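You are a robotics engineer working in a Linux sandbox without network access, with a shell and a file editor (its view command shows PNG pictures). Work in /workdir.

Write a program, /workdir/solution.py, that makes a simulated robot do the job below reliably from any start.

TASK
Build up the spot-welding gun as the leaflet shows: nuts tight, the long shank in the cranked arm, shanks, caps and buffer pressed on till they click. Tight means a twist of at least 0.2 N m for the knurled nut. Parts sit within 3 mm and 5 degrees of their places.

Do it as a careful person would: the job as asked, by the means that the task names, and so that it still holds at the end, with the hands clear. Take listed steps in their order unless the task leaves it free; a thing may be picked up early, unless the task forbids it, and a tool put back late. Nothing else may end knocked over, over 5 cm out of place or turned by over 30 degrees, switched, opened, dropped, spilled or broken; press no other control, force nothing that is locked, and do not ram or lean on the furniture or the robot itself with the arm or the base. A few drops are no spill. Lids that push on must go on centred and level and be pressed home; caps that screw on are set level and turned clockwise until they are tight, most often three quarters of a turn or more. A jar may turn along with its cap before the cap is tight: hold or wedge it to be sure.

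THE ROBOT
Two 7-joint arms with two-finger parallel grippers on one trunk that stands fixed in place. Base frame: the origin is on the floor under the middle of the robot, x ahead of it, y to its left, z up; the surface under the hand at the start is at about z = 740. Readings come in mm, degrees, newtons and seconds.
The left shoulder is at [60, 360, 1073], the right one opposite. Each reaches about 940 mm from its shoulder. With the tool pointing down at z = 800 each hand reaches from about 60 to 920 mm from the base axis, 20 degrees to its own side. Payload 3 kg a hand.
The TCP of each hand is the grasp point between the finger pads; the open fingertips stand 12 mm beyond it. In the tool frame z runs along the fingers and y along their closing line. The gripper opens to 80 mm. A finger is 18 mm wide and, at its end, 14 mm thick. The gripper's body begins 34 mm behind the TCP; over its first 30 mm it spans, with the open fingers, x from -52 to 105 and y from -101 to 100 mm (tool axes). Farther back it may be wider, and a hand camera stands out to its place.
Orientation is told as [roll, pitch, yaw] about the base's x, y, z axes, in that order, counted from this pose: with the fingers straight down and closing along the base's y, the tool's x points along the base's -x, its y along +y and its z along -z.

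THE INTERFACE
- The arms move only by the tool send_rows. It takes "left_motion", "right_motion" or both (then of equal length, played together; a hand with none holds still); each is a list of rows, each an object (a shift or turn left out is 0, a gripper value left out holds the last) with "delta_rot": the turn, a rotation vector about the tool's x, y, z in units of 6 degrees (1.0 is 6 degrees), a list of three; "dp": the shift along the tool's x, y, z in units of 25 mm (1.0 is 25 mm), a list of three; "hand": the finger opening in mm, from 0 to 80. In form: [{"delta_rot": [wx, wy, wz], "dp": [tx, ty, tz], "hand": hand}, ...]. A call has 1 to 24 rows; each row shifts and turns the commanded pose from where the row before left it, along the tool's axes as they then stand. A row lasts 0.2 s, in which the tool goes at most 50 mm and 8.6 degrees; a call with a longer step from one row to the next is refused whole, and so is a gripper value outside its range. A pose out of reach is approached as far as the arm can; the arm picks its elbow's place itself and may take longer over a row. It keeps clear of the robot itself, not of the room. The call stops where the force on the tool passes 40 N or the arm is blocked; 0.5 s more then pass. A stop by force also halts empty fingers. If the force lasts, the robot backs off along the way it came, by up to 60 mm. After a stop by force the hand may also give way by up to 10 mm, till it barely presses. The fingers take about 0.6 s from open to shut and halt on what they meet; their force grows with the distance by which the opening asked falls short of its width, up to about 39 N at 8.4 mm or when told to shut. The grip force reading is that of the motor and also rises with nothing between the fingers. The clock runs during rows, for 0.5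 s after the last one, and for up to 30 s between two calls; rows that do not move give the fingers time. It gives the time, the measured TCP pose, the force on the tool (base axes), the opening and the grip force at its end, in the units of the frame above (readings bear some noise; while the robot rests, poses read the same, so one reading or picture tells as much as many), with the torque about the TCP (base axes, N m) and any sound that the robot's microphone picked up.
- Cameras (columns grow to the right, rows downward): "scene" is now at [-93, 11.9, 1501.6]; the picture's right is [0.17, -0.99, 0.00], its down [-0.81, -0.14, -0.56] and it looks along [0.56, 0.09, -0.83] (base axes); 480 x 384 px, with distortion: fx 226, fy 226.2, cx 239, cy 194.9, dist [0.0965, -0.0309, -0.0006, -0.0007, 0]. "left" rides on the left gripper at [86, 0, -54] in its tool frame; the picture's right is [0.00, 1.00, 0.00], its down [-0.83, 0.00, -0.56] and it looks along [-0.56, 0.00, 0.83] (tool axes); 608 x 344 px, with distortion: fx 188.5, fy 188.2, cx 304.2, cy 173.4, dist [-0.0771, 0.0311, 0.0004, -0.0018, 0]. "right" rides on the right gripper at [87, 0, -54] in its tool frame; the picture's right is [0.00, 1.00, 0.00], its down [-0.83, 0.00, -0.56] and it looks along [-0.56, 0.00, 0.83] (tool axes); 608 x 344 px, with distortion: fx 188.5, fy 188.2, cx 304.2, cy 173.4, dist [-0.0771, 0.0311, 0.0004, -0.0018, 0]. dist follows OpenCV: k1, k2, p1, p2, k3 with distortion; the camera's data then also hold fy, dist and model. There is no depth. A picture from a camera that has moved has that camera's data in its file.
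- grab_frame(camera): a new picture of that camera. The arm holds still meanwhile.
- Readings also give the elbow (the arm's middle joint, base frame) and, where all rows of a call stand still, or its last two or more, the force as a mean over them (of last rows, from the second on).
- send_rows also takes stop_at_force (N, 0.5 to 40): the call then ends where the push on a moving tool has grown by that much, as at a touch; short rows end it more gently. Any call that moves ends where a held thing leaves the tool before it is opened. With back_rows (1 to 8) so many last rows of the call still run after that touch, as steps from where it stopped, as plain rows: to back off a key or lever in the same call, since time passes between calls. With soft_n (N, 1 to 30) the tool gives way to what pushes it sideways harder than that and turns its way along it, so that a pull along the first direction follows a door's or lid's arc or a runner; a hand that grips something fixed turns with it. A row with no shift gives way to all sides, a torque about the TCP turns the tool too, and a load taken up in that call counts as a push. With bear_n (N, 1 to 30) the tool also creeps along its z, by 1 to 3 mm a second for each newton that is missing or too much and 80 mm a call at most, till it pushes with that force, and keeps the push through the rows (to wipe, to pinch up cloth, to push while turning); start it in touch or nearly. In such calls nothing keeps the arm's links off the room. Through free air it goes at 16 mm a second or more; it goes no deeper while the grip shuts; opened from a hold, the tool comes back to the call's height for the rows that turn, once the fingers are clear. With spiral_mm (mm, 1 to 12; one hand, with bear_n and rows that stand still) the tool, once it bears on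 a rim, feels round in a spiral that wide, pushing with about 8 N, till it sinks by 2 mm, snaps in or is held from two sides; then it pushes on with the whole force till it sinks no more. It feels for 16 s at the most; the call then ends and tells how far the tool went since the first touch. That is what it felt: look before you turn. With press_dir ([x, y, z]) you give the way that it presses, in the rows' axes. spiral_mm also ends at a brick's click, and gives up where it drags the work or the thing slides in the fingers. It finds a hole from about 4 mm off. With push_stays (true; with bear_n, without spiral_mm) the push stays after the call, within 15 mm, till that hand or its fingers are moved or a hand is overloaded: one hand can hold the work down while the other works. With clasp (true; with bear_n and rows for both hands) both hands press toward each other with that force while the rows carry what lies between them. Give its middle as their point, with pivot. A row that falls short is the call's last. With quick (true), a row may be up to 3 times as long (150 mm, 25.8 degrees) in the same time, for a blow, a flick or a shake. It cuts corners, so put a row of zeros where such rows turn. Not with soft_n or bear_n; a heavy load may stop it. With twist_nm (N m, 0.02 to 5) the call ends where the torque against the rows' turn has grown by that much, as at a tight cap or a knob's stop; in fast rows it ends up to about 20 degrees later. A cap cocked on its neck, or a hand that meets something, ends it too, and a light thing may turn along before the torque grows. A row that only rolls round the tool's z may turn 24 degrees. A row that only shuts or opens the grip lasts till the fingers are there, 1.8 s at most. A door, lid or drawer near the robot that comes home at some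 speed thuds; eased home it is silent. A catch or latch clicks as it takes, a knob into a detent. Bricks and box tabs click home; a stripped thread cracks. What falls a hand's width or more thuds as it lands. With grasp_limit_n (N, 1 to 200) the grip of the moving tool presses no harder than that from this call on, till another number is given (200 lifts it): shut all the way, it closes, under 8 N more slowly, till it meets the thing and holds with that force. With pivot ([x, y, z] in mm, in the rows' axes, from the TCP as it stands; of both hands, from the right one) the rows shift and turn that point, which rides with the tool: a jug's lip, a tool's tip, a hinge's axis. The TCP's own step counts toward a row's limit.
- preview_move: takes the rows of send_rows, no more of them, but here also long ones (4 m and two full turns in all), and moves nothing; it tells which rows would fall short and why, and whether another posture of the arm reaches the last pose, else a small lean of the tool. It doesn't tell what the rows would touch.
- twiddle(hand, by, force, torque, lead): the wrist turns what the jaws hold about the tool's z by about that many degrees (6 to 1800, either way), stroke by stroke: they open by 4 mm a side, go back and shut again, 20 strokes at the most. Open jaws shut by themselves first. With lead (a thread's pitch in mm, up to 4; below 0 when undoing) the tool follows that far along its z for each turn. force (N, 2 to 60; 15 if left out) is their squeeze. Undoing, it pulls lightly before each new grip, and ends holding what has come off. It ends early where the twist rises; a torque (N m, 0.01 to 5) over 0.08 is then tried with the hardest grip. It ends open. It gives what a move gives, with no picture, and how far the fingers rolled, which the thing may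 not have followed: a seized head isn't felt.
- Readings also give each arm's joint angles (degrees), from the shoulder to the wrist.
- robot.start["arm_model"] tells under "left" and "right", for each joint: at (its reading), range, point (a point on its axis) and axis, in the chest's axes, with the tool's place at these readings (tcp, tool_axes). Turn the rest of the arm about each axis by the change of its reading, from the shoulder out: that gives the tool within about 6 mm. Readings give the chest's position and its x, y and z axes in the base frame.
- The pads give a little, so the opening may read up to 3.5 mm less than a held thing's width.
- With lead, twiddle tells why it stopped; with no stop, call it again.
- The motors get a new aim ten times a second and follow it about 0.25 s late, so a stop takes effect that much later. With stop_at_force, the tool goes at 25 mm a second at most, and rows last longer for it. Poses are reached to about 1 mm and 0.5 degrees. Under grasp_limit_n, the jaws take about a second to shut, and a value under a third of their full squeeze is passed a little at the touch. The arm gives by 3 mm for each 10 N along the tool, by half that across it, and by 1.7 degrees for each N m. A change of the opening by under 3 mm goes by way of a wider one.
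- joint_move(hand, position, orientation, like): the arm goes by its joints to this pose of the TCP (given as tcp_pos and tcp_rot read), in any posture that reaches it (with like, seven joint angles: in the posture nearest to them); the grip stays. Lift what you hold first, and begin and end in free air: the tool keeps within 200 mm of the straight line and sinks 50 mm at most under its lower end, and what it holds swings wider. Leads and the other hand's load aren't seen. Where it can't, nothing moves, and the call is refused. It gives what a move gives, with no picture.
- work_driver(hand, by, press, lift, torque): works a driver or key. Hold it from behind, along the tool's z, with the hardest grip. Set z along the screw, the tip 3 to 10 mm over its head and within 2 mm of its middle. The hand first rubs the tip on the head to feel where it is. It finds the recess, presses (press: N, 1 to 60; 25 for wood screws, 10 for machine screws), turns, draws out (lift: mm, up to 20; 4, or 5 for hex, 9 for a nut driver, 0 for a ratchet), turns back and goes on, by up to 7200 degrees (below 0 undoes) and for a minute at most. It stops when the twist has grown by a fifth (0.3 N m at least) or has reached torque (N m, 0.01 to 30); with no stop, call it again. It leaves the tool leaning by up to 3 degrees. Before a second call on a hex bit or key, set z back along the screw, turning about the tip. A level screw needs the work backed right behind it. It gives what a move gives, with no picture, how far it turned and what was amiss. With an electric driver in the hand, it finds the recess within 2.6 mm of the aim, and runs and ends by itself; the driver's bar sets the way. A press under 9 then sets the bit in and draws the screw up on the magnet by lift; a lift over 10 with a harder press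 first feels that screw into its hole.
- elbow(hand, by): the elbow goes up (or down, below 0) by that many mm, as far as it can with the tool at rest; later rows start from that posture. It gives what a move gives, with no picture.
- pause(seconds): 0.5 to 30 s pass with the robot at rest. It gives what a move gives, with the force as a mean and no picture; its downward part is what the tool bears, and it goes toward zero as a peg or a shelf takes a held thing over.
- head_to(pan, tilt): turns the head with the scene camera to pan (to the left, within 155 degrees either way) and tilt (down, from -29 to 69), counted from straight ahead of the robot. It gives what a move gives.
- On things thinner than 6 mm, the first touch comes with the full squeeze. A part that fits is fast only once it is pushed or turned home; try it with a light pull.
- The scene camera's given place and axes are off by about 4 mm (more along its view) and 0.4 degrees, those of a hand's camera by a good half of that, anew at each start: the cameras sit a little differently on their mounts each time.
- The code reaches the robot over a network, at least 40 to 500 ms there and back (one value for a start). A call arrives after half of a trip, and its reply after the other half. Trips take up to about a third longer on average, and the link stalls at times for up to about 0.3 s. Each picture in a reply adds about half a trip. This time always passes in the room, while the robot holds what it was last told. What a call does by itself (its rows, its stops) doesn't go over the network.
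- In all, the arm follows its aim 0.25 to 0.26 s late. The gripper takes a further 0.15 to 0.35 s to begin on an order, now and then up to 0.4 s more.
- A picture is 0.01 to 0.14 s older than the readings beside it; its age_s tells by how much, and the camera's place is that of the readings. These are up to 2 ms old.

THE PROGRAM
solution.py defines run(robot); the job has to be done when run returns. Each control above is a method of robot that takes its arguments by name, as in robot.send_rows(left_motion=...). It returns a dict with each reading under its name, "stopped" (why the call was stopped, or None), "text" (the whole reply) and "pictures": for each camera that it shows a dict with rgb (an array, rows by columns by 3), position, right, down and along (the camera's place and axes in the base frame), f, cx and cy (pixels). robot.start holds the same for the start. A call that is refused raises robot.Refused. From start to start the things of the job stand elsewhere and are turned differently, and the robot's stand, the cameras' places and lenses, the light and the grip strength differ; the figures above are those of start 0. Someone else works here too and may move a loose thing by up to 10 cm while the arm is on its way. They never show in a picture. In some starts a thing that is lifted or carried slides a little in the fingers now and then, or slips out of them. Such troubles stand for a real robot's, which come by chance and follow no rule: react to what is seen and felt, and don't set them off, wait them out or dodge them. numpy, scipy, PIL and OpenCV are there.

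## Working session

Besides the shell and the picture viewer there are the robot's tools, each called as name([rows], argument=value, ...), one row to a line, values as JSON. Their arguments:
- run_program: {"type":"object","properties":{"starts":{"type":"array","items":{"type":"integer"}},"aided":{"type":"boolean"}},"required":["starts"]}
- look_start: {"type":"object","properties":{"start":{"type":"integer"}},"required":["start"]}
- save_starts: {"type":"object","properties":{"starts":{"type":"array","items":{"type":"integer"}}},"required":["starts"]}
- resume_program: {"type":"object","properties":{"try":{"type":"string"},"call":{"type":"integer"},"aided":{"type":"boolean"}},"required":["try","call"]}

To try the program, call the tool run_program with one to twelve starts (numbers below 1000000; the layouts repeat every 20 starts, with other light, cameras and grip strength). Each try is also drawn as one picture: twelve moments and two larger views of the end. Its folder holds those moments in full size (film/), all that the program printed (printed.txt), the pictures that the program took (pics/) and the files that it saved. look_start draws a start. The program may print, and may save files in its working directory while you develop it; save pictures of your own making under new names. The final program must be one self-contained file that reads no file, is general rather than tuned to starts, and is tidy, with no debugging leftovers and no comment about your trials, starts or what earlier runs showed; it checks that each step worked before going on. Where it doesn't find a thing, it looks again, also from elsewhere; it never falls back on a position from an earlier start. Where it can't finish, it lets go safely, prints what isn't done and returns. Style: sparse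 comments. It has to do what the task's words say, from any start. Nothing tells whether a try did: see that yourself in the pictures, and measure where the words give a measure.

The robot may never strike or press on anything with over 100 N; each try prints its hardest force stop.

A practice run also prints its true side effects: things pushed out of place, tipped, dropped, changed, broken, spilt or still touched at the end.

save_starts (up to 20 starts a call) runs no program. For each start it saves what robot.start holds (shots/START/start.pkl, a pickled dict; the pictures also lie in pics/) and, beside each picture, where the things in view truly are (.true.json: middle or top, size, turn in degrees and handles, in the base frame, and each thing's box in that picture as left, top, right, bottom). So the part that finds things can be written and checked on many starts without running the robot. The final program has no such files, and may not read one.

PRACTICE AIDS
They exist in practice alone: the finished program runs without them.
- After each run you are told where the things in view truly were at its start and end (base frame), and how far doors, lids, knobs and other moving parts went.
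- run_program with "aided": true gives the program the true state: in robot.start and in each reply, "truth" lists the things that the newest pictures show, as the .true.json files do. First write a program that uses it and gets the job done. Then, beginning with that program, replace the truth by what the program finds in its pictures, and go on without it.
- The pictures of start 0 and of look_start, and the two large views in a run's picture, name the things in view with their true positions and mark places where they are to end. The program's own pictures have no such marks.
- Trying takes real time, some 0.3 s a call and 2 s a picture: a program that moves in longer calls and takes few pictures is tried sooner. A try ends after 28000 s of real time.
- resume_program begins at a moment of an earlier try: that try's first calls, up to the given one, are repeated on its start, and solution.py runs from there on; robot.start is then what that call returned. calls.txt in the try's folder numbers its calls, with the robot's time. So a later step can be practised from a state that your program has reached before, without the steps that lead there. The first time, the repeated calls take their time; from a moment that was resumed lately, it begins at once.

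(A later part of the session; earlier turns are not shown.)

```bash
cd /workdir; cat src/e_plan.py
```

```text
# ---------------------------------------------------------------- the bench and the ways to take hold of things

def at(x, y, z, yaw=0):
    return shift(x, y, z) @ turn(Z, yaw)


def across(angle):
    return turn(Z, angle)[:3, 0]


# Where a part is pinched: the point, the closing line (None on a round part), the width there,
# how far the fingertips may go past the point, and a cost for the less handy ones.
HOLDS = {
    'straight arm': [((x, 0, 10), Y, 16, 7, abs(x + 63) / 6) for x in (-63, -53, -73, -85)],
    'clamp plate': [((x, 0, 5), Y, 24, 4, abs(x) / 12) for x in (0, -12, 12, -22, 22)] + [((0, 0, 5), X, 66, 4, 2)],
    'nut': [((0, 0, 10), None, 25.2, 6, 0), ((0, 0, 11.5), None, 25.2, 3, 2), ((0, 0, 7), None, 25.2, 3, 3)],
    'buffer': [((0, 0, 11), None, 18, 7, 0), ((0, 0, 13), None, 18, 4, 1.5), ((0, 0, 5), None, 18, 4, 3)],
    'washer': [((0, 0, 2.4), None, 34, 8, 0)],
    'sleeve': [((0, 0, 21), None, 19.6, 8, 0), ((0, 0, 25), None, 19.6, 4, 1.5)],
    'cranked arm': [((*CRANK_STUD, 30), across(a), 7.6, 5, abs(a - 116) / 40) for a in (116, 86, 146, 56, 176, 26)]
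    + [((*s * across(151)[:2], 10), across(61), 37.4 - s / 8, 7, 3 + abs(s - 63) / 6) for s in (63, 56, 48)],
    'large bush': [((0, 0, 22), None, 30, 4, 0), ((0, 0, 5), None, 17.4, 4, 2)],
    'small bush': [((0, 0, 12), None, 20, 4, 0), ((0, 0, 2), None, 11.4, 3, 3), ((0, 0, 2), None, 11.4, 0.5, 4)],
    'pin': [((0, 0, 33), None, 18, 4, 0), ((0, 0, 11), None, 7.8, 4, 4)],
    'side plate': [((x, 0, 5), Y, 32, 4, abs(x) / 12) for x in (0, -12, 12, -24, 24)],
    'shunt': [((-87, 10.3, 7), across(44), 16, 5.5, 0), ((-76, 3.7, 7), across(69), 14, 5.5, 0.7),
              ((-94, 20.7, 7), across(25.5), 15, 5.5, 1.5)],
    'short shank': [((0, 0, 27), None, 16, 4, 0)],
    'long shank': [((0, 0, 33), None, 16, 4, 0)],
    'cap': [((0, 0, 11), None, 16, 4, 0)],
}
ROUND = {name for name, holds in HOLDS.items() if holds[0][1] is None}
# One that lies on its side can also be taken by its two ends.
for _name in ROUND - {'washer'}:
    _length = SHAPES[_name].points[:, 2].max()
    HOLDS[_name].append(((0, 0, _length / 2), Z, _length, 4, 3))
TWO_WAY = {'clamp plate', 'side plate'}
ELECTRODE = {'short shank', 'long shank', 'cap'}
# These tip in the fingers unless the hand stands square over them.
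HEAVY = {'straight arm', 'cranked arm', 'shunt'}
# The tilts at which a part can lie, the handiest first.
RESTS = {'nut': (0, 90, 180, 49), 'buffer': (0, 90, 180), 'sleeve': (0, 90), 'large bush': (0, 73, 180), 'small bush': (0, 67, 180),
         'pin': (0, 79, 180), 'short shank': (90,), 'long shank': (90,), 'cap': (90, 0, 180), 'clamp plate': (0, 90)}
# How far off such a tilt it may be let go and still come to lie so.
LEEWAYS = {('pin', 0): 2, ('nut', 90): 13, ('small bush', 67): 35}
# How far over its seat a part may be let go.
DROPS = {'washer': (0, 8, 14), 'sleeve': (0, 6), 'large bush': (3,), 'small bush': (3,)}
PITCHES = (0, 10, -10, 18, -18, 25, -25, 32, -31, 39, -36, 45, 52)


class Part:
    def __init__(self, name, pose):
        self.name, self.shape, self.pose = name, SHAPES[name], pose
        self.step = None
        self.just_found = self.strayed = False

    @property
    def centre(self):
        return apply(self.pose, self.shape.centre)

    @property
    def floor(self):
        return apply(self.pose, self.shape.points)[:, 2].min()

    @property
    def lying(self):
        return self.name in ROUND and abs(self.pose[2, 2]) < 0.8

    def overlaps(self, other):
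        return any(b.shape.distance(apply(inv(b.pose) @ a.pose, [s.centre for s in a.shape.solids])).min() < 2
                   for a, b in ((self, other), (other, self)))


@functools.cache
def part_bulk(name):
    return Bulk([(s, np.eye(4)) for s in SHAPES[name].solids])


class Bench:
    def __init__(self, gun, tray, leaflet):
        self.gun, self.tray, self.leaflet = gun, tray, leaflet
        self.outline, self.parts, self.step = None, [], None
        self.empty_grabs = []

    def things(self, without=None):
        fixed = [(GUN, self.gun), (TRAY, self.tray), (LEAFLET, self.leaflet)]
        return fixed + [(p.shape, p.pose) for p in self.parts if p is not without]

    def loose(self, name=None):
        return [p for p in self.parts if p.step is None and name in (None, p.name)]

    def fitted(self, name):
        return next(p for p in self.parts if p.step and p.name == name)

    def seat(self, step):
        T = (self.gun if step.host == 'gun' else self.fitted(step.host).pose) @ step.seat
        if step.name == 'shunt':
            terminal = apply(self.gun, (*STUDS['terminal'][:2], 55))
            T = at(*terminal, heading(apply(T, (*FAR_LUG, 0)) - terminal) - heading(FAR_LUG))
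        return T

    def studs(self):
        cranks = [p for p in self.parts if p.name == 'cranked arm']
        return np.vstack([apply(self.gun, list(STUDS.values()))] + [apply(p.pose, (*CRANK_STUD, 40)) for p in cranks])

    def move_host(self, host, pose):
        host.pose = pose
        for part in self.parts:
            if part.step and part.step.host == host.name:
                part.pose = self.seat(part.step)

    def obstacles(self, near, reach, without=None, above=0):
        """The solids within reach of a point that stand higher than a level."""
        placed = [(s, T) for shape, T in self.things(without) for s in shape.solids
                  if norm(apply(T, s.centre) - near) < reach + s.radius and apply(T, s.points)[:, 2].max() > above]
        return Bulk(placed or [(LEAFLET.solids[0], self.leaflet)])

    def ground(self, part):
        """The level that the fingers have to stay above: the tray's pegs leave room under a part, its cradles take some."""
        point = apply(inv(self.tray), (*part.centre[:2], BENCH_LEVEL + 4))
        if TRAY.solids[0].distance(point)[0] > 0:
            return part.floor
        in_cradle = part.lying and abs(point[1] + 60) < 32 and min(abs(point[0] - x) for x in CRADLES) < 4
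        return BENCH_LEVEL + 11 if in_cradle else min(part.floor, BENCH_LEVEL + 8)

    def levels_under(self, point, without=None):
        """The heights of the surfaces that lie over and under the point."""
        levels = {BENCH_LEVEL}
        for shape, T in self.things(without):
            for solid in shape.solids if norm((apply(T, shape.centre) - point)[:2]) < shape.radius else []:
                top = apply(T, solid.points)[:, 2].max()
                if solid.distance(apply(inv(T), (*point[:2], top - 0.5)))[0] < 0:
                    levels.add(round(top, 1))
        return levels

    def headroom(self, part, things=None):
        """How well the part clears what overhangs it when it is lifted straight up."""
        floor, reach = part.floor, 50 + part.shape.radius
        over = [(s, T) for shape, T in things or self.things(part) for s in shape.solids
                if norm(apply(T, s.centre) - part.centre) < reach + s.radius and apply(T, s.points)[:, 2].min() > floor + 4]
        return min(Bulk(over).clearance(part_bulk(part.name), shift(0, 0, h) @ part.pose) for h in (8, 20, 32, 45)) if over else 25

    def admits(self, part):
        """Whether the part can lie so: it touches something, and is not sunk in a block of the gun. It may stand on a post."""
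        P = apply(inv(self.gun) @ part.pose, np.vstack([part.shape.P[::3], part.shape.centre]))
        sunk = -min(s.distance(P).min() for s in GUN.solids if s.paint != 'steel' or s.radius > 35)
        air = min(part.floor - BENCH_LEVEL, self.obstacles(part.centre, part.shape.radius).clearance(part_bulk(part.name), part.pose))
        inside = any(other.shape.distance(apply(inv(other.pose), part.centre))[0] < 0 for other in self.parts if other.step)
        return sunk < 4.5 and air < 3.5 and part.floor > BENCH_LEVEL - 2.5 and not inside

    def margin(self, part, T):
        """How far inside the bench's edges the part would be."""
        return -self.outline.distance(apply(T, part.shape.points)).max()

    @contextlib.contextmanager
    def supposing(self, part, pose):
        before, part.pose = part.pose, pose
        yield
        part.pose = before


def spun_to(pose, direction):
    """The pose of a round part, turned about its own axis till its y lies toward the direction."""
    return pose @ turn(Z, heading(direction @ pose[:3, :3]) - 90)


def on_bench(shape, T, level=BENCH_LEVEL):
    return shift(0, 0, level - apply(T, shape.points)[:, 2].min()) @ T


def crowding(clearance, needed=1.0):
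    return np.inf if clearance < needed else 4 * (max(0, 9 - clearance) / 8) ** 2


def effort(arm, T):
    strain = arm.strain(T)
    return np.inf if strain > 1 else 2 * strain ** 2 + 2 * strain ** 6


def fingertip_drop(tool, width):
    """How far the lowest corner of the fingers lies below the middle of their ends."""
    return 9 * abs(tool[2, 0]) + (width / 2 + 18) * abs(tool[2, 1])


class Grip:
    """One way to take a part: the tool's pose, the opening on the way in, and the part's pose in the tool.
    With a run-up, the hand comes down that far aside and goes in level."""

    laying_costs = {}

    def __init__(self, arm, part, pose, hold, tool, ground):
        self.arm, self.part, self.pose, self.hold, self.tool, self.ground = arm, part, pose, hold, tool, ground
        point, _, self.width, past, cost = hold
        self.cost, self.opening, self.quality, self.run_up = np.inf, None, None, 0 * Z
        aside, _, ahead = (apply(pose, point) - tool[:3, 3]) @ tool[:3, :3]
        pitch, roll = np.degrees(np.arcsin(tool[2, :2]))
        lowest = tool[2, 3] + 12 * tool[2, 2] - fingertip_drop(tool, self.width)
        least_past = 2 - 5 * abs(tool[2, 0]) if part.lying else -1
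        if abs(aside) < 5 and least_past < 12 - ahead < past + 0.01 and lowest > ground + 0.69 and abs(roll) < 35:
            skew = min(angle_between(tool[:3, 2], -pose[:3, 2]) / 3, 4) if part.name in HEAVY else 0
            self.cost = (cost + skew + (pitch / 28) ** 2 + 0.3 * (pitch < -1) + abs(roll) / 8 + (aside / 4) ** 2
                         + (past - 12 + ahead) / 4 + effort(arm, tool))
            if self.cost < np.inf:
                self.cost += arm.awkwardness(tool)

    def held(self):
        return inv(self.tool) @ (self.pose if self.hold[1] is not None else spun_to(self.pose, self.tool[:3, 1]))

    @property
    def key(self):
        return self.arm.name, (self.held * (20, 20, 20, 0.5)).round().astype(int).tobytes()

    @property
    def laying_cost(self):
        key = self.part.name, self.width, self.key[1]
        if key not in self.laying_costs:
            self.laying_costs[key] = least((np.inf,), *set_downs(self.part.name, self.width, self.held))[0]
        return self.laying_costs[key]

    def varied(self, v):
        point = apply(self.pose, self.hold[0])
        tool = turned_about(self.tool, point, self.tool[:3, 1], 4 * v[0]) @ shift(2 * v[1], 0, v[2])
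        if self.hold[1] is None:
            tool = turned_about(tool, point, self.pose[:3, 2], 4 * v[3])
        return Grip(self.arm, self.part, self.pose, self.hold, tool, self.ground)


def grip_poses(part, pose, point, closing):
    """The tool's poses with its fingers on either side of the point."""
    if closing is None:
        level = spun_to(pose, np.cross(Z, pose[:3, 2] + 1e-3 * X))
        spins = [half + s for half in (0, 180) for s in (0, 6, -6, 11, -11, 17, -17)] if part.lying else range(0, 360, 15)
        lines = [level[:3, :3] @ across(90 + spin) for spin in spins]
    else:
        lines = [side * pose[:3, :3] @ closing for side in (1, -1)]
    return [tool_pose(point, heading(line) - 90, pitch, np.degrees(np.arcsin(line[2])))
            for line in lines if abs(line[2]) < 0.57 for pitch in PITCHES]


def grips(bench, arms, part):
    return grips_in_reach(bench, arms, part) if bench.headroom(part) > -2.5 else []


def grips_in_reach(bench, arms, part, more_holds=()):
    """The handiest come first."""
    poses, ground, found = [part.pose], bench.ground(part), []
    if part.name == 'sleeve' and part.lying:
        poses.append(turned_about(part.pose, part.centre, Z, 180))
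    for pose, hold in [*itertools.product(poses, HOLDS[part.name]), *itertools.product(poses[:1], more_holds)]:
        point, closing, width, past, _ = hold
        for tool in grip_poses(part, pose, apply(pose, point), closing):
            depth = min(past, (tool[2, 3] - ground - 0.7 - fingertip_drop(tool, width)) / -tool[2, 2])
            found += [Grip(arm, part, pose, hold, tool @ shift(0, 0, depth - 12), ground) for arm in arms]
    return sorted((g for g in found if g.cost < np.inf), key=lambda g: g.cost)


def hand_room(around, tool, gap, needed=1, run_up=0 * Z):
    """The hand's clearance at the pose and on its way down to it."""
    room = 25
    for offset in [*np.linspace(0, run_up, int(norm(run_up) / 9), False), *(run_up + height * Z for height in (0, 12, 26, 45))]:
        if room >= needed:
            room = min(room, around.clearance(hand_bulk(round(gap)), shift(offset) @ tool))
    return room


def room_cost(around, floor, tool, width, slack, give=0, run_up=0 * Z):
    """The cost of the hand's nearness to other things, and the widest safe opening."""
    best = np.inf, width + slack[-1]
    if hand_bulk(None).lowest(tool) > floor + 3:
        for extra in slack:
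            cost = crowding(hand_room(around, tool, width + extra, 1 - give, run_up) + give) + (slack[0] - extra) / 6
            best = min(best, (cost, width + extra))
            if cost < 0.5:
                break
    return best


def fouls_part(grip):
    hand = hand_bulk(round(grip.width + 2) if grip.part.name in ROUND else None)
    return hand.clearance(part_bulk(grip.part.name), grip.held) < 0.3


def grip_room(around, grip):
    if fouls_part(grip):
        return np.inf
    cost, grip.opening = room_cost(around, grip.ground, grip.tool, grip.width, (14, 9, 5), run_up=grip.run_up)
    return cost if cost < np.inf and around.clearance(hand_bulk(round(grip.width)), grip.tool) > 0 else np.inf


def surroundings(bench, part):
    return bench.obstacles(part.centre, 260, part, bench.ground(part) + 1)


def with_eased(bench, part, options):
    """The grips, and with them the most promising ones shifted and leaned into what room there is."""
    around, starts = surroundings(bench, part), []

    def tightness(grip):
        if grip.cost == np.inf or hand_bulk(None).lowest(grip.tool) < grip.ground + 3 or fouls_part(grip):
            return np.inf
        return grip.cost + 2 * crowding(hand_room(around, grip.tool, grip.width + 6, -4), -np.inf)

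    for _, grip in cheapest((tightness(g), g) for g in options):
        if len(starts) < 10 and all(g.arm is not grip.arm or apart(g.tool, grip.tool) > 35 for g in starts):
            starts.append(grip)
    return sorted(options + [climb(tightness, g, Grip.varied, 120)[1] for g in starts], key=lambda g: g.cost)


def skew_holds(part):
    """Holds across a lying part, whichever way it points."""
    P = np.vstack([part.shape.P, part.shape.points]) - part.shape.centre
    for angle in range(0, 180, 15) if part.lying else ():
        closing, along = (across(angle + quarter) @ part.pose[:3, :3] for quarter in (0, 90))
        span = P[np.abs(P @ along) < 9] @ closing
        yield part.shape.centre + (span.max() + span.min()) / 2 * closing, closing, np.ptp(span), 4, 5


def awkward_grips(bench, arms, part):
    """For a small part in a tight spot: grips that may be askew, and may reach in under something."""
    around, found = surroundings(bench, part), []

    @functools.cache
    def comes_out(angle, length):
        poses = [shift(s * across(angle) + 2 * Z) @ part.pose for s in np.linspace(length, 0, 1 + abs(length) // 9, False)]
        with bench.supposing(part, shift(-2 * Z) @ poses[0]):
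            return bench.headroom(part) > -2.5 and all(around.clearance(part_bulk(part.name), T) > -1.5 for T in poses)

    for grip in grips_in_reach(bench, arms, part, list(skew_holds(part))):
        angle, gap = round(heading(grip.tool[:3, 1]) + 90) % 180, round(grip.width + 5)
        for length in (0, 20, -20, 35, -35, 55, -55) if around.clearance(hand_bulk(gap), grip.tool) > 1 else ():
            if comes_out(angle, length) and hand_room(around, grip.tool, gap, 1, length * across(angle)) > 1:
                found.append(copy.copy(grip))
                found[-1].run_up, found[-1].cost = length * across(angle), grip.cost + abs(length) / 30
    return sorted(found, key=lambda g: g.cost)


def free_grips(bench, part, options):
    """The grips that have room, with their costs."""
    around = surroundings(bench, part)
    for grip in options:
        cost = grip.cost + grip_room(around, grip)
        if cost < np.inf:
            yield cost, grip


def best_way_in(grip, target, around, give=0):
    """The cost of bringing the held part to its place, the part's pose there, and how far over it to let go."""
    name, held, options, best = grip.part.name, grip.held, [], (np.inf, None, 0)
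    for spin in range(0, 360, 15) if name in ROUND else (0, 180) if name in TWO_WAY else (0,):
        tool = target @ turn(Z, spin) @ inv(held)
        lean = angle_between(tool[:3, 2], -Z)
        if lean < 70 and abs(tool[2, 1]) < 0.55:
            slant = (lean / 40) ** 2 + max(lean - 46, 0) / 3 + 6 * abs(tool[2, 1])
            options.append((effort(grip.arm, tool) + slant + grip.arm.awkwardness(tool), tool))
    for (cost, tool), drop in itertools.product(cheapest(options), DROPS.get(name, (0,))):
        if cost + drop / 8 < best[0]:
            cost += drop / 8 + room_cost(around, BENCH_LEVEL, shift(0, 0, drop + 2) @ tool, grip.width, (7,), give)[0] / 2
            if cost < best[0]:
                best = cost, tool @ held, drop
    return best


def plan_direct(bench, part, options, target, bound=np.inf):
    """The cost of the best grip that both lifts the part and brings it to the target, and that grip."""
    here, there = surroundings(bench, part), bench.obstacles(target[:3, 3], 330, part)
    ways, best = {}, (bound, None)
    for grip in options:
        if grip.cost >= best[0]:
            break
        if grip.key not in ways:
            ways[grip.key] = best_way_in(grip, target, there)[0]
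        if grip.cost + ways[grip.key] < best[0]:
            best = least(best, (grip.cost + ways[grip.key] + grip_room(here, grip), grip))
    return best if best[1] else (np.inf, None)


LEANS = np.array([tool_pose((0, 0, 0), 0, pitch, roll) for pitch in range(-60, 61, 2) for roll in range(-24, 25, 6)])


def set_downs(name, width, held):
    """How the held part can be set on the bench: the cost, its pose when let go, and the pose it comes to rest in."""
    shape, poses, options = SHAPES[name], LEANS @ held, []
    up = poses[:, 2, :3]
    rests = [(0, 0), (0, 180)] if name in TWO_WAY | {'washer', 'sleeve'} else [(0, RESTS.get(name, (0,))[0])]
    for rank, rest in rests + list(enumerate(RESTS.get(name, ())))[1:]:
        leeway = LEEWAYS.get((name, rest), 18 if name in ROUND - {'washer'} and not rest % 180 else 32)
        side = unit(up * (1, 1, 0) if name in ROUND else up * Y)
        wanted = np.sin(np.radians(rest)) * side + np.cos(np.radians(rest)) * Z
        off = np.degrees(np.arccos(np.clip((up * wanted).sum(1), -1, 1)))
        costs = 9 * rank ** 2 + (off / 12) ** 2 + 2 * (1 + LEANS[:, 2, 2]) + 3 * abs(LEANS[:, 2, 1])
        for k in sorted(np.flatnonzero(off <= leeway), key=costs.__getitem__):
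            if options and costs[k] > options[0][0]:
                break
            T = on_bench(shape, shift(-apply(poses[k], shape.centre)) @ poses[k])
            body, fingers = (hand_bulk(gap).lowest(T @ inv(held)) - BENCH_LEVEL for gap in (None, round(width + 8)))
            lift = 0 if body > 3.5 and fingers > 0.3 else max(6 - body, 3 - fingers)
            # A small part that is to fall on its side anyway may be let go from a little higher.
            if lift <= (14 if name in ROUND and rest % 180 else 0):
                fallen = turned_about(T, apply(T, shape.centre), unit(np.cross(T[:3, :3] @ wanted[k], Z)), off[k])
                cost = costs[k] + crowding(body + lift) / 2 + lift / 2
                options = cheapest(options + [(cost, shift(0, 0, lift) @ T, on_bench(shape, fallen))], 1)
    return options


def free_spots(bench, arms, part, near):
    P = level_grid(200, 900, -600, 800, BENCH_LEVEL + 4, 25).reshape(-1, 3)
    room = np.min([shape.distance(apply(inv(T), P)) for shape, T in bench.things(part) + [(GUN_SPACE, bench.gun)]]
                  + [-bench.outline.distance(P)], 0)
    need = min(part.shape.radius, 50) + 22
    options = [(sum(min(effort(arm, tool_pose(p)), 4) for arm in arms) + norm(p - near) / 250 + 4 * need / r, p)
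               for p, r in zip(P, room) if r > need]
    spots = []
    for _, p in cheapest(options):
        if all(norm(p - q) > 45 for q in spots):
            spots.append(p)
    return [p * (1, 1, 0) for p in spots]


def best_set_down(bench, arms, grip, held, target, onward):
    """A free spot for the held part: the cost, its pose when let go and at rest. onward() rates the pose at rest."""
    part, options = grip.part, []
    around = bench.obstacles(target[:3, 3], 2000, part)
    for cost, T, rest in set_downs(part.name, grip.width, held):
        for rank, spot in enumerate(free_spots(bench, arms, part, target[:3, 3])):
            placings = [at(*spot, yaw) for yaw in range(0, 360, 30)]
            placings = cheapest((effort(grip.arm, S @ T @ inv(held)) + grip.arm.awkwardness(S @ T @ inv(held)), S) for S in placings)
            roomy = [(c, S) for c, S in placings if bench.margin(part, S @ T) > 18 and around.clearance(part_bulk(part.name), S @ T) > 15
                     and around.clearance(hand_bulk(round(grip.width + 14)), S @ T @ inv(held)) > 8]
            for c, S in roomy[:1] if part.name in ROUND and rest[2, 2] > 0.9 else roomy[::3]:
                with bench.supposing(part, S @ rest):
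                    options.append((cost + c + rank / 10 + onward(), S @ T, S @ rest))
            if len(cheapest(options)) >= 4 or len(options) > 24:
                break
    return least((np.inf, None, None), *options)


def anywhere(bench, arms, grip):
    """A pose for the held part on a free spot, with the hand upright."""
    tools = [tool_pose(spot, yaw) for spot in free_spots(bench, arms, grip.part, grip.arm.pose[:3, 3])[:5] for yaw in range(0, 360, 30)]
    around = bench.obstacles(tools[0][:3, 3], 2000, grip.part)
    poses = [on_bench(grip.part.shape, tool @ grip.held) for tool in tools]
    return min(poses, key=lambda T: effort(grip.arm, T @ inv(grip.held)) + max(0, 12 - bench.margin(grip.part, T))
               + max(0, 12 - around.clearance(part_bulk(grip.part.name), T))
               + max(0, 8 - around.clearance(hand_bulk(round(grip.width + 14)), T @ inv(grip.held))))


def grip_cost(bench, arms, part):
    return min([cost for cost, _ in itertools.islice(free_grips(bench, part, grips(bench, arms, part)), 6)] + [np.inf])


def onward_cost(bench, arms, part, target):
    """What it takes to go on from where the part lies; a round one may have to be turned over first."""
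    options = grips(bench, arms, part)
    cost = plan_direct(bench, part, options, target, 20)[0]
    if part.name in ROUND - ELECTRODE and part.pose[2, 2] < 0.8:
        around, cost = surroundings(bench, part), min(cost, 32)
        for grip in options:
            if 8 + grip.cost < cost and 8 + grip.cost + grip.laying_cost < cost:
                cost = min(cost, 8 + grip.cost + grip.laying_cost + grip_room(around, grip))
    return cost


def plan_relay(bench, arms, part, options, target):
    """The cost of the best grip for setting the part down the right way up and in easier reach, and that grip."""
    for _, cost, grip in cheapest([(cost + grip.laying_cost, cost, grip) for cost, grip in free_grips(bench, part, options)], 3):
        cost += best_set_down(bench, arms, grip, grip.held, target, lambda: onward_cost(bench, arms, part, target))[0]
        if cost < np.inf:
            return cost, grip
    return np.inf, None


def presses_on(part):
    """The costs and poses of a shut hand that presses on top of the part."""
    P = apply(part.pose, part.shape.points)
    top = P[P[:, 2] > P[:, 2].max() - 0.5].mean(0)
    points = [top] if part.name in ROUND else [apply(part.pose, hold[0]) for hold in HOLDS[part.name][-5:]]
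    for (rank, point), yaw, pitch in itertools.product(enumerate(points), range(0, 360, 15), (0, 12, -12, 22, -22, 32)):
        tool = tool_pose((*point[:2], top[2] + 6), yaw, pitch) @ shift(0, 0, -12)
        for _ in range(3):
            tool = shift(0, 0, -hand_bulk(0).clearance(part_bulk(part.name), inv(tool) @ part.pose)) @ tool
        yield (pitch / 20) ** 2 + rank / 2, tool


def pushes_on(part, way):
    """The costs and poses of a shut hand that stands behind a small part to push it that way."""
    P = apply(part.pose, part.shape.points) - part.centre
    for yaw, pitch, height in itertools.product(range(0, 360, 15), (0, 15, -15), (-0.6, 0, 0.5) if part.name in ROUND else ()):
        tool = tool_pose(part.centre + height * P[:, 2].max() * Z, way + yaw, pitch) @ shift(0, 0, -12)
        fingers = np.array([(x, y, z) for x in (-9, 9) for y in (-15, 15) for z in (4, 12)]) @ tool[:3, :3].T + 12 * -tool[:3, 2]
        back = (fingers @ across(way)).max() - (P @ across(way)).min() + 2.5
        if tool[2, 3] + 12 * tool[2, 2] - fingertip_drop(tool, 0) > part.floor + 1.5:
            yield 2 + (wrap(yaw, 90) / 25) ** 2 + (pitch / 20) ** 2 + 3 * max(height, 0), shift(-back * across(way)) @ tool


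def slides(bench, part, way, around):
    """How far the part can slide that way, and the shift to where it comes to rest, which may be on a lower level."""
    bulk, drop = part_bulk(part.name), 0
    start = min(around(0).clearance(bulk, part.pose), 0.5)
    for length in range(5, 181, 5):
        move = shift(length * across(way) - drop * Z)
        if around(drop).clearance(bulk, move @ part.pose) < start - 1.2 or bench.margin(part, move @ part.pose) < 15:
            return
        if length in (15, 30, 45, 60, 90, 120, 150, 180):
            under = [level for level in bench.levels_under(apply(move, part.centre), part) if level < part.floor + 3]
            fall = round(max(part.floor - max(under + [BENCH_LEVEL]), 0))
            if fall < 3 or around(fall).clearance(bulk, shift(length * across(way) - fall * Z) @ part.pose) > 0:
                yield length, fall * (fall >= 3)
                if fall >= 3 and part.name in ROUND:
                    return


def plan_drag(bench, arms, part):
    """For a part that lies too tight for the fingers: the cost, arm, tool pose and shift to slide it out by a fingertip,
    and whether that presses on its top."""
    around = functools.cache(lambda fall: bench.obstacles(part.centre, 420, part, part.floor - fall + 1))
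    samples = []
    for grip in grips_in_reach(bench, arms, part):
        if len(samples) < 40 and all(apart(grip.tool, other.tool) > 35 for other in samples) and not fouls_part(grip):
            samples.append(grip)

    def tightness(move, fall):
        best = 22 - min(around(fall).clearance(part_bulk(part.name), move @ part.pose), 25) / 3
        for grip in samples:
            cost = grip.cost + min(min(effort(arm, move @ grip.tool) for arm in arms), 30) - effort(grip.arm, grip.tool)
            if cost < best:
                best = min(best, cost + 1.5 * crowding(hand_room(around(fall), move @ grip.tool, grip.width + 9, -4), -np.inf))
        return best

    def usable(options):
        options = [(cost + effort(arm, tool) + arm.awkwardness(tool), arm, tool) for cost, tool in options for arm in arms]
        return cheapest((cost + room_cost(around(0), part.floor, tool, 0, (2,))[0] / 2, arm, tool) for cost, arm, tool in cheapest(options))

    on_top, now, ends = usable(presses_on(part)), tightness(np.eye(4), 0), []
    for way in heading(part.pose[:3, 2]) * part.lying + np.arange(0, 360, 22.5):
        for length, fall in slides(bench, part, way, around):
            cost = tightness(shift(length * across(way) - fall * Z), fall)
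            if cost < now - 0.5:
                ends.append((cost + length / 50 + fall / 10, way, length))
    behind, best = functools.cache(lambda way: usable(pushes_on(part, way))), (np.inf,)
    for cost, way, length in cheapest(ends):
        if cost >= best[0]:
            break
        rolling = 8 * part.lying * abs(across(way + 90) @ part.pose[:3, 2]) + 2 * part.lying
        options = [(c + rolling, arm, tool, True) for c, arm, tool in on_top] + [(*o, False) for o in behind(way)]
        for extra, arm, tool, pressing in cheapest(options):
            if cost + extra >= best[0]:
                break
            path = [shift(s * across(way)) @ tool for s in np.arange(length + 3, 0, -7)]
            if arm.strain(path[0]) < 1 and all(around(0).clearance(hand_bulk(2), T) > 1.2 for T in path):
                best = cost + extra, arm, tool, (length + 2.5 * (not pressing)) * across(way), pressing
    return best
```

```bash
cd /workdir; cat src/d_arm.py src/k_steps.py src/f_move.py; head -30 src/a_geom.py
```

```text
# ---------------------------------------------------------------- the arms

DOWN = turn(Y, 180)
FULL_GRIP = 200
CAMERA = np.array([86.0, 0, -54])
SIGHT = np.array([-0.37, 0, 0.93])


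def tool_pose(position, yaw=0, pitch=0, roll=0):
    return shift(position) @ turn(Z, yaw) @ turn(X, roll) @ turn(Y, pitch) @ DOWN


@functools.cache
def hand_shape(gap):
    return Shape(finger_solids(gap) + HAND_BODY[:1])


@functools.cache
def hand_bulk(gap):
    return Bulk([(s, np.eye(4)) for s in (finger_solids(gap) if gap is not None else []) + HAND_BODY])


def eased(pose, step):
    """Poses along a way, slow at both ends and at most a step or 8 degrees apart."""
    probe = [pose(t) for t in np.linspace(0, 1, 9)]
    steps = [inv(a) @ b for a, b in zip(probe, probe[1:])]
    n = int(8 * max(max(norm(s[:3, 3]) / step, norm(rotvec(s)) / 8) for s in steps)) + 1
    shares = np.cumsum([0.5] + [1] * (n - 1) + [0.5]) / n if n > 1 else [1]
    return [pose(t) for t in shares]


def straight(A, B, step):
    return eased(lambda t: between(A, B, t), step)


class Arm:
    def __init__(self, robot, name, sounds):
        self.robot, self.name, self.sounds = robot, name, sounds
        self.side = 1 if name == 'left' else -1
        self.shoulder = np.array(robot.start['chest position']) + (60, 360 * self.side, 0)
        self.mount, self.bias = np.eye(4), np.zeros(3)
        self.offsets = []
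        self.balance = None
        self.parked = False
        self.load = None
        self.mishaps = []
        self.note(robot.start)
        self.aim, self.rest = self.pose, self.force

    def note(self, reply):
        self.reply = reply
        self.pose = shift(reply[self.name + '_tcp_pos'] + self.bias)
        self.pose[:3, :3] = Rotation.from_euler('xyz', reply[self.name + '_tcp_rot'], degrees=True).as_matrix() @ DOWN[:3, :3]
        self.gap = reply[self.name + '_finger_gap']
        self.force = np.array(reply[self.name + '_force'])
        self.joints = np.array(reply[self.name + '_joint angles'])
        self.sounds += re.findall('snap|pop', str(reply.get('heard')))
        return reply

    @property
    def lost_load(self):
        return self.load is not None and self.gap < self.load.width - 5

    @property
    def elbow_sag(self):
        """How far the elbow has swung out of the upright plane through shoulder and wrist."""
        normal = unit(np.cross(Z, apply(self.pose, -207 * Z) - self.shoulder))
        return abs((self.reply[self.name + '_elbow'] - self.shoulder) @ normal)

    def rebase(self, offset, views):
        """Shifts this arm's readings, so that both arms agree on where things are."""
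        self.bias = self.bias + offset
        self.aim, self.pose = shift(offset) @ self.aim, shift(offset) @ self.pose
        for view in views:
            view.T, view.tool = shift(offset) @ view.T, shift(offset) @ view.tool
            view.masks = [(shape, view.tool) for shape, _ in view.masks]

    def call(self, control, **arguments):
        self.note(getattr(self.robot, control)(hand=self.name, **arguments))
        self.aim = self.pose
        return self.reply

    def raise_elbow(self):
        with contextlib.suppress(self.robot.Refused):
            self.call('elbow', by=200)

    def posture(self, T):
        """With the elbow up: the wrist's distance from the shoulder, its level part, and the hand's bend and roll."""
        ahead, side, axis = T[:3, :3].T
        flange = T[:3, 3] - 207 * axis - self.shoulder
        forearm, rounds = flange * (1, 1, 0), []
        for _ in range(3):
            back = forearm @ axis * axis - forearm
            back /= math.hypot(*back, 1e-6)
            x, y, z = (flange + 88 * back).tolist()
            distance, level = math.hypot(x, y, z), math.hypot(x, y, 1e-6)
            d = min(max(distance, 70), 719)
            dip = math.acos((d * d + 392.8 ** 2 - 326.6 ** 2) / (2 * d * 392.8)) + 0.211 - math.atan2(z, level)
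            forearm = np.array([math.cos(dip) * x / level, math.cos(dip) * y / level, -math.sin(dip)])
            rounds.append((level, math.degrees(-forearm @ back)))
        return distance, *rounds[0], wrap(math.degrees(math.atan2(side @ back, ahead @ back)) + 45 * self.side) - 45 * self.side

    def strain(self, T):
        """0 for an easy pose, up to 1 at the limits of the arm; above 1 it is out of reach."""
        distance, level, bend, roll = self.posture(T)
        return max(0, (distance - 622) / 93, (290 - level) / 72, (8 - bend) / 22, (abs(roll + 45 * self.side) - 110) / 38)

    def awkwardness(self, T):
        """A cost for a rolled wrist, and for poses like those in which something went wrong before."""
        alike = sum(norm(T[:3, 3] - M[:3, 3]) < 20 and np.trace(T[:3, :3].T @ M[:3, :3]) > 2.8 for M in self.mishaps)
        return 0.3 * (self.posture(T)[3] / 90) ** 2 + 3 * alike

    def polar(self, T):
        """Radius and heading from the shoulder, and the hand's yaw, counted so that the wrist can follow it."""
        d = T[:3, 3] - self.shoulder
        yaw = heading(T[:3, 1]) - 90
        return np.array([norm(d[:2]), heading(d), heading(d) + wrap(yaw - heading(d) + 45 * self.side) - 45 * self.side])

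    def arc(self, A, B, inward=0):
        """The tool's poses on a swing about the shoulder, as a function of the share of the way."""
        a, b = self.polar(A), self.polar(B)
        A0, B0 = turn(Z, -a[2]) @ A, turn(Z, -b[2]) @ B

        def pose(t):
            radius, bearing, yaw = a + t * (b - a) - (inward * np.sin(np.pi * t), 0, 0)
            T = turn(Z, yaw) @ between(A0, B0, t)
            T[:2, 3] = apply(turn(Z, bearing), radius * X)[:2] + self.shoulder[:2]
            return T
        return pose

    def send(self, path, gap=None, **options):
        """Plays one row for each tool pose of the path, and tells whether the hand followed to the end."""
        for i in range(0, len(path), 24):
            rows = []
            for T in path[i:i + 24]:
                step = inv(self.aim) @ T
                rows.append({'dp': (step[:3, 3] / 25).round(5).tolist(), 'delta_rot': (rotvec(step) / 6).round(5).tolist()})
                if gap is not None:
                    rows[-1]['hand'] = float(np.clip(gap, 0, 80))
                self.aim = T
            self.note(self.robot.send_rows(**{self.name + '_motion': rows}, **options))
            if self.reply['stopped'] or apart(self.aim, self.pose) > 16:
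                self.aim = self.pose
                return False
        # Rows are relative, so the reckoned command has to be kept near the readings.
        if 'twist_nm' not in options:
            self.aim = between(self.aim, self.pose, 1 if apart(self.aim, self.pose) > 5 else 0.35)
        return True

    def line(self, goal, step=30, gap=None, **options):
        return self.send(straight(self.aim, goal, step), gap, **options)

    def nudge(self, offset, **options):
        return self.line(shift(offset) @ self.aim, **options)

    def inch(self, *offsets):
        """Makes a short step for each offset, rests, and gives the mean force at rest, less the tare."""
        path = [shift(offset) @ self.aim for offset in np.cumsum(offsets or [0 * Z], 0)]
        self.send(path + 2 * path[-1:])
        return self.force - self.rest

    def tare(self):
        self.inch()
        self.rest = self.force

    def ease(self, within=2):
        """Gives way till it hardly pushes."""
        for _ in range(6):
            if norm(self.force - self.rest) > within:
                self.inch(np.clip(0.17 * (self.force - self.rest), -3, 3))

    def press(self, offset, force):
        """Creeps by the offset, giving way sideways. Tells whether it met that force, or a click, on the way."""
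        goal, direction, heard = self.pose[:3, 3] + offset, unit(offset), len(self.sounds)
        push, aside = 0, 0 * Z
        for _ in range(30):
            left = (goal - self.pose[:3, 3]) @ direction
            if left < 0.4:
                break
            felt = self.inch(min(left, 0.7 if push > 1.5 else 1.3) * direction + 0.12 * aside * (norm(aside) > 1.5))
            push = -felt @ direction
            aside = felt + push * direction
            if push > force or self.sounds[heard:]:
                return True
        return False

    def squeeze(self, force, gap=0):
        self.send([self.aim] * 5, gap, grasp_limit_n=force)

    def release(self, gap):
        """Opens from a light squeeze, and only then allows the full grip again."""
        self.grip(gap)
        self.send([self.aim], gap, grasp_limit_n=FULL_GRIP)

    def feel(self, offset, force=5, pace=3):
        """Goes by the offset or up to a touch, and tells how much of the way is left. A touch has to recur to count."""
        goal = shift(offset) @ self.aim
        for _ in range(4):
            before = self.pose[:3, 3]
            if self.line(goal, pace, stop_at_force=force):
                return 0
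            left = (goal[:3, 3] - self.pose[:3, 3]) @ unit(np.asarray(offset, float))
            if left < 1.5 or norm(self.pose[:3, 3] - before) < 2:
                break
        return left

    def settle(self, goal, within=0.4, point=(0, 0, 0), axis=Z):
        """Steps on until the readings, not only the command, put the tool's point at the goal across the axis."""
        for _ in range(6):
            error, angle = apply(goal, point) - apply(self.pose, point), rotvec(goal @ inv(self.pose))
            if norm(error - 0.7 * (error @ axis) * axis) < within and norm(angle) < within:
                break
            self.line(shift(0.7 * error) @ turned_about(self.aim, apply(self.aim, point), angle, 0.7))

    def grip(self, gap):
        for _ in range(3):
            if self.send([self.aim] * 2, gap) or self.gap > gap - 2 > 0:
                break

    def look(self):
        pic = self.robot.grab_frame(camera=self.name)['pictures'][self.name]
        view = View({**pic, 'position': pic['position'] + self.bias}, self.mount)
        self.offsets.append(inv(view.given) @ self.pose)
        # The camera's place is steadier than the tool's reading, so the tool's pose is taken from it.
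        offset = shift(np.median([T[:3, 3] for T in self.offsets], 0))
        offset[:3, :3] = Rotation.from_matrix([T[:3, :3] for T in self.offsets]).mean().as_matrix()
        view.tool = view.given @ offset
        view.masks = [(hand_shape(round(self.gap) + 1), view.tool)]
        view.arm, view.balance = self, self.balance
        return view


# ---------------------------------------------------------------- the leaflet's steps

# The part, what it sits on, its pose there, the heights over that seat at which it has to find a hole or a stud,
# and how it is made fast.
Step = collections.namedtuple('Step', 'name host seat gates fixing', defaults=[None])
SOCKETS = {'straight arm': shift(-168.2, -3.3, 10) @ turn(X, -90), 'cranked arm': shift(*CRANK_END, 10.3) @ turn(X, 90)}
STEPS = [
    Step('straight arm', 'gun', at(-6, -100, 35), (46, 31)),
    Step('clamp plate', 'gun', at(-6, -100, 55), (26, 11)),
    Step('nut', 'gun', at(-6, -100, 65), (16,), 'screw'),
    Step('buffer', 'gun', at(*PEG, 34.5), (13,), 'click'),
    Step('washer', 'gun', at(0, 0, 30), (56, 41)),
    Step('sleeve', 'gun', at(64, 0, 30), (56, 41)),
    Step('cranked arm', 'gun', at(0, 0, 35), (51, 36)),
    Step('large bush', 'gun', at(0, 0, 35), (51, 36, 20), 'shake'),
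    Step('small bush', 'cranked arm', at(*LINK, 10), (10,)),
    Step('pin', 'cranked arm', at(*LINK, -2.2), (26.2, 11.5)),
    Step('side plate', 'gun', at(32, 0, 60), (26, 11)),
    Step('nut', 'gun', at(0, 0, 70), (16,), 'screw'),
    Step('nut', 'gun', at(64, 0, 70), (16,), 'screw'),
    Step('shunt', 'cranked arm', at(38, -54, 20), (20,)),
    Step('nut', 'gun', at(38, -54, 59.2), (16,), 'screw'),
    Step('nut', 'cranked arm', at(*CRANK_STUD, 24.2), (16,), 'screw'),
    Step('short shank', 'straight arm', SOCKETS['straight arm'], (15.3,), 'click'),
    Step('long shank', 'cranked arm', SOCKETS['cranked arm'], (15.3,), 'click'),
    Step('cap', 'straight arm', SOCKETS['straight arm'] @ shift(0, 0, 29.6), (7.5,), 'click'),
    Step('cap', 'cranked arm', SOCKETS['cranked arm'] @ shift(0, 0, 42.9), (7.5,), 'click'),
]
KIT = [step.name for step in STEPS]
MOUNTING = {step.name: step for step in STEPS}


def choose(bench, arms, parts, target):
    """What to do next to bring one of the parts to the target: ('fit' or 'relay', grip), ('drag', part, ...) or None."""
    best = np.inf, None
    options = {part: grips(bench, arms, part) for part in parts}
    for part in sorted(parts, key=lambda p: -p.pose[2, 2] * 500 + norm(p.centre - target[:3, 3])):
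        cost, grip = plan_direct(bench, part, options[part], target, best[0] - 0.5)
        best = least(best, (cost, ('fit', grip)))
    for part in parts:
        if best[0] > 5:
            options[part] = with_eased(bench, part, options[part])
            cost, grip = plan_direct(bench, part, options[part], target, best[0])
            best = least(best, (cost, ('fit', grip)))
        if best[0] > 9:
            cost, grip = plan_relay(bench, arms, part, options[part], target)
            best = least(best, (cost + 4, ('relay', grip)))
        if best[0] > 9 and grip_cost(bench, arms, part) > 6:
            cost, *drag = plan_drag(bench, arms, part)
            best = least(best, (cost + 6 + 11 * (part.name in ROUND), ('drag', part, *drag)))
        if best[0] > 22 and part.name in ROUND:
            cost, grip = plan_relay(bench, arms, part, awkward_grips(bench, arms, part), target)
            best = least(best, (cost + 6, ('relay', grip)))
    return best


def at_height(T, z):
    return shift(0, 0, z - T[2, 3]) @ T


def stud_distance(bench, way, held):
    """How near a carried nut comes to the axes of the studs, on whose threads it would catch."""
    track = np.array([(way(t) @ held)[:2, 3] for t in np.linspace(0, 1, 21)])
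    distances = norm(np.linspace(track[:-1], track[1:], 15).reshape(-1, 1, 2) - bench.studs()[:, :2])
    return distances[:, distances[0] > 10].min()


def route(bench, arm, goal, gap):
    """A way up, and a way round and down to the goal, that keep the hand and its load clear of everything."""
    start, load = arm.aim, arm.load
    around = bench.obstacles(goal[:3, 3], 2000, load and load.part)
    moving = [(s, np.eye(4)) for s in finger_solids(gap) + HAND_BODY]
    moving = Bulk(moving + ([(s, load.held) for s in load.part.shape.solids] if load else []))
    best = -np.inf, None
    for height, inward in sorted(itertools.product((70, 100, 135, 170, 230, 320, 400), (0, 25, -25, 60, 120, -60)),
                                 key=lambda o: o[0] + 1.5 * abs(o[1])):
        A, B = (at_height(T, max(T[2, 3], BENCH_LEVEL + height)) for T in (start, goal))
        way = arm.arc(A, B, inward)
        swing = eased(way, 42)
        room = min(min(around.clearance(moving, T), moving.lowest(T) - BENCH_LEVEL - 15) for T in [A] + swing)
        room -= 100 * max(0, max(map(arm.strain, swing)) - max(0.9, arm.strain(start), arm.strain(goal)))
        if load and load.part.name == 'nut':
            room = min(room, 2 * stud_distance(bench, way, load.held))
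        if room > best[0]:
            rise = straight(start, A, 30) if A[2, 3] > start[2, 3] + 1 else []
            sink = straight(B, goal, 30) if B[2, 3] > goal[2, 3] + 1 else []
            best = room, rise, swing + sink
        if room > 18:
            break
    return best[1:]


def vantage(bench, arm, point, distance, swing=0):
    """The cost and pose for a look at a point, from the shoulder's side or swung round from there."""
    wish = heading(point - arm.shoulder) + swing
    options = []
    for turned, pitch, farther in itertools.product(range(-180, 180, 30), (0, 15, 30), (0, 50)):
        T = tool_pose(point, wish + turned, pitch) @ shift(-CAMERA - (distance + farther) * SIGHT)
        options.append((2 * effort(arm, T) + abs(turned) / 60 + pitch / 20 + farther / 40, T))
    around = bench.obstacles(point, 500)
    for cost, T in sorted(options, key=lambda o: o[0]):
        if cost < np.inf and around.clearance(hand_bulk(80), T) > 20:
            eye = apply(T, CAMERA)
            if not GUN.blocks(apply(inv(bench.gun), eye), apply(inv(bench.gun), [point + 12 * Z]))[0] or point[2] > BENCH_LEVEL + 30:
                return cost, T
    return np.inf, None
"""Builds up the spot-welding gun in the order of its leaflet. Lengths in mm, angles in degrees."""
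import collections
import contextlib
import functools
import itertools
import math
import re
from types import SimpleNamespace

import cv2
import numpy as np
from scipy.spatial import ConvexHull
from scipy.spatial.transform import Rotation

X, Y, Z = np.eye(3)
BENCH_LEVEL = 740


# ---------------------------------------------------------------- poses

def shift(*p):
    T = np.eye(4)
    T[:3, 3] = np.ravel(p)
    return T


def turn(axis, angle=1.0):
    T = np.eye(4)
    T[:3, :3] = Rotation.from_rotvec(np.radians(angle) * np.asarray(axis, float)).as_matrix()
    return T
```

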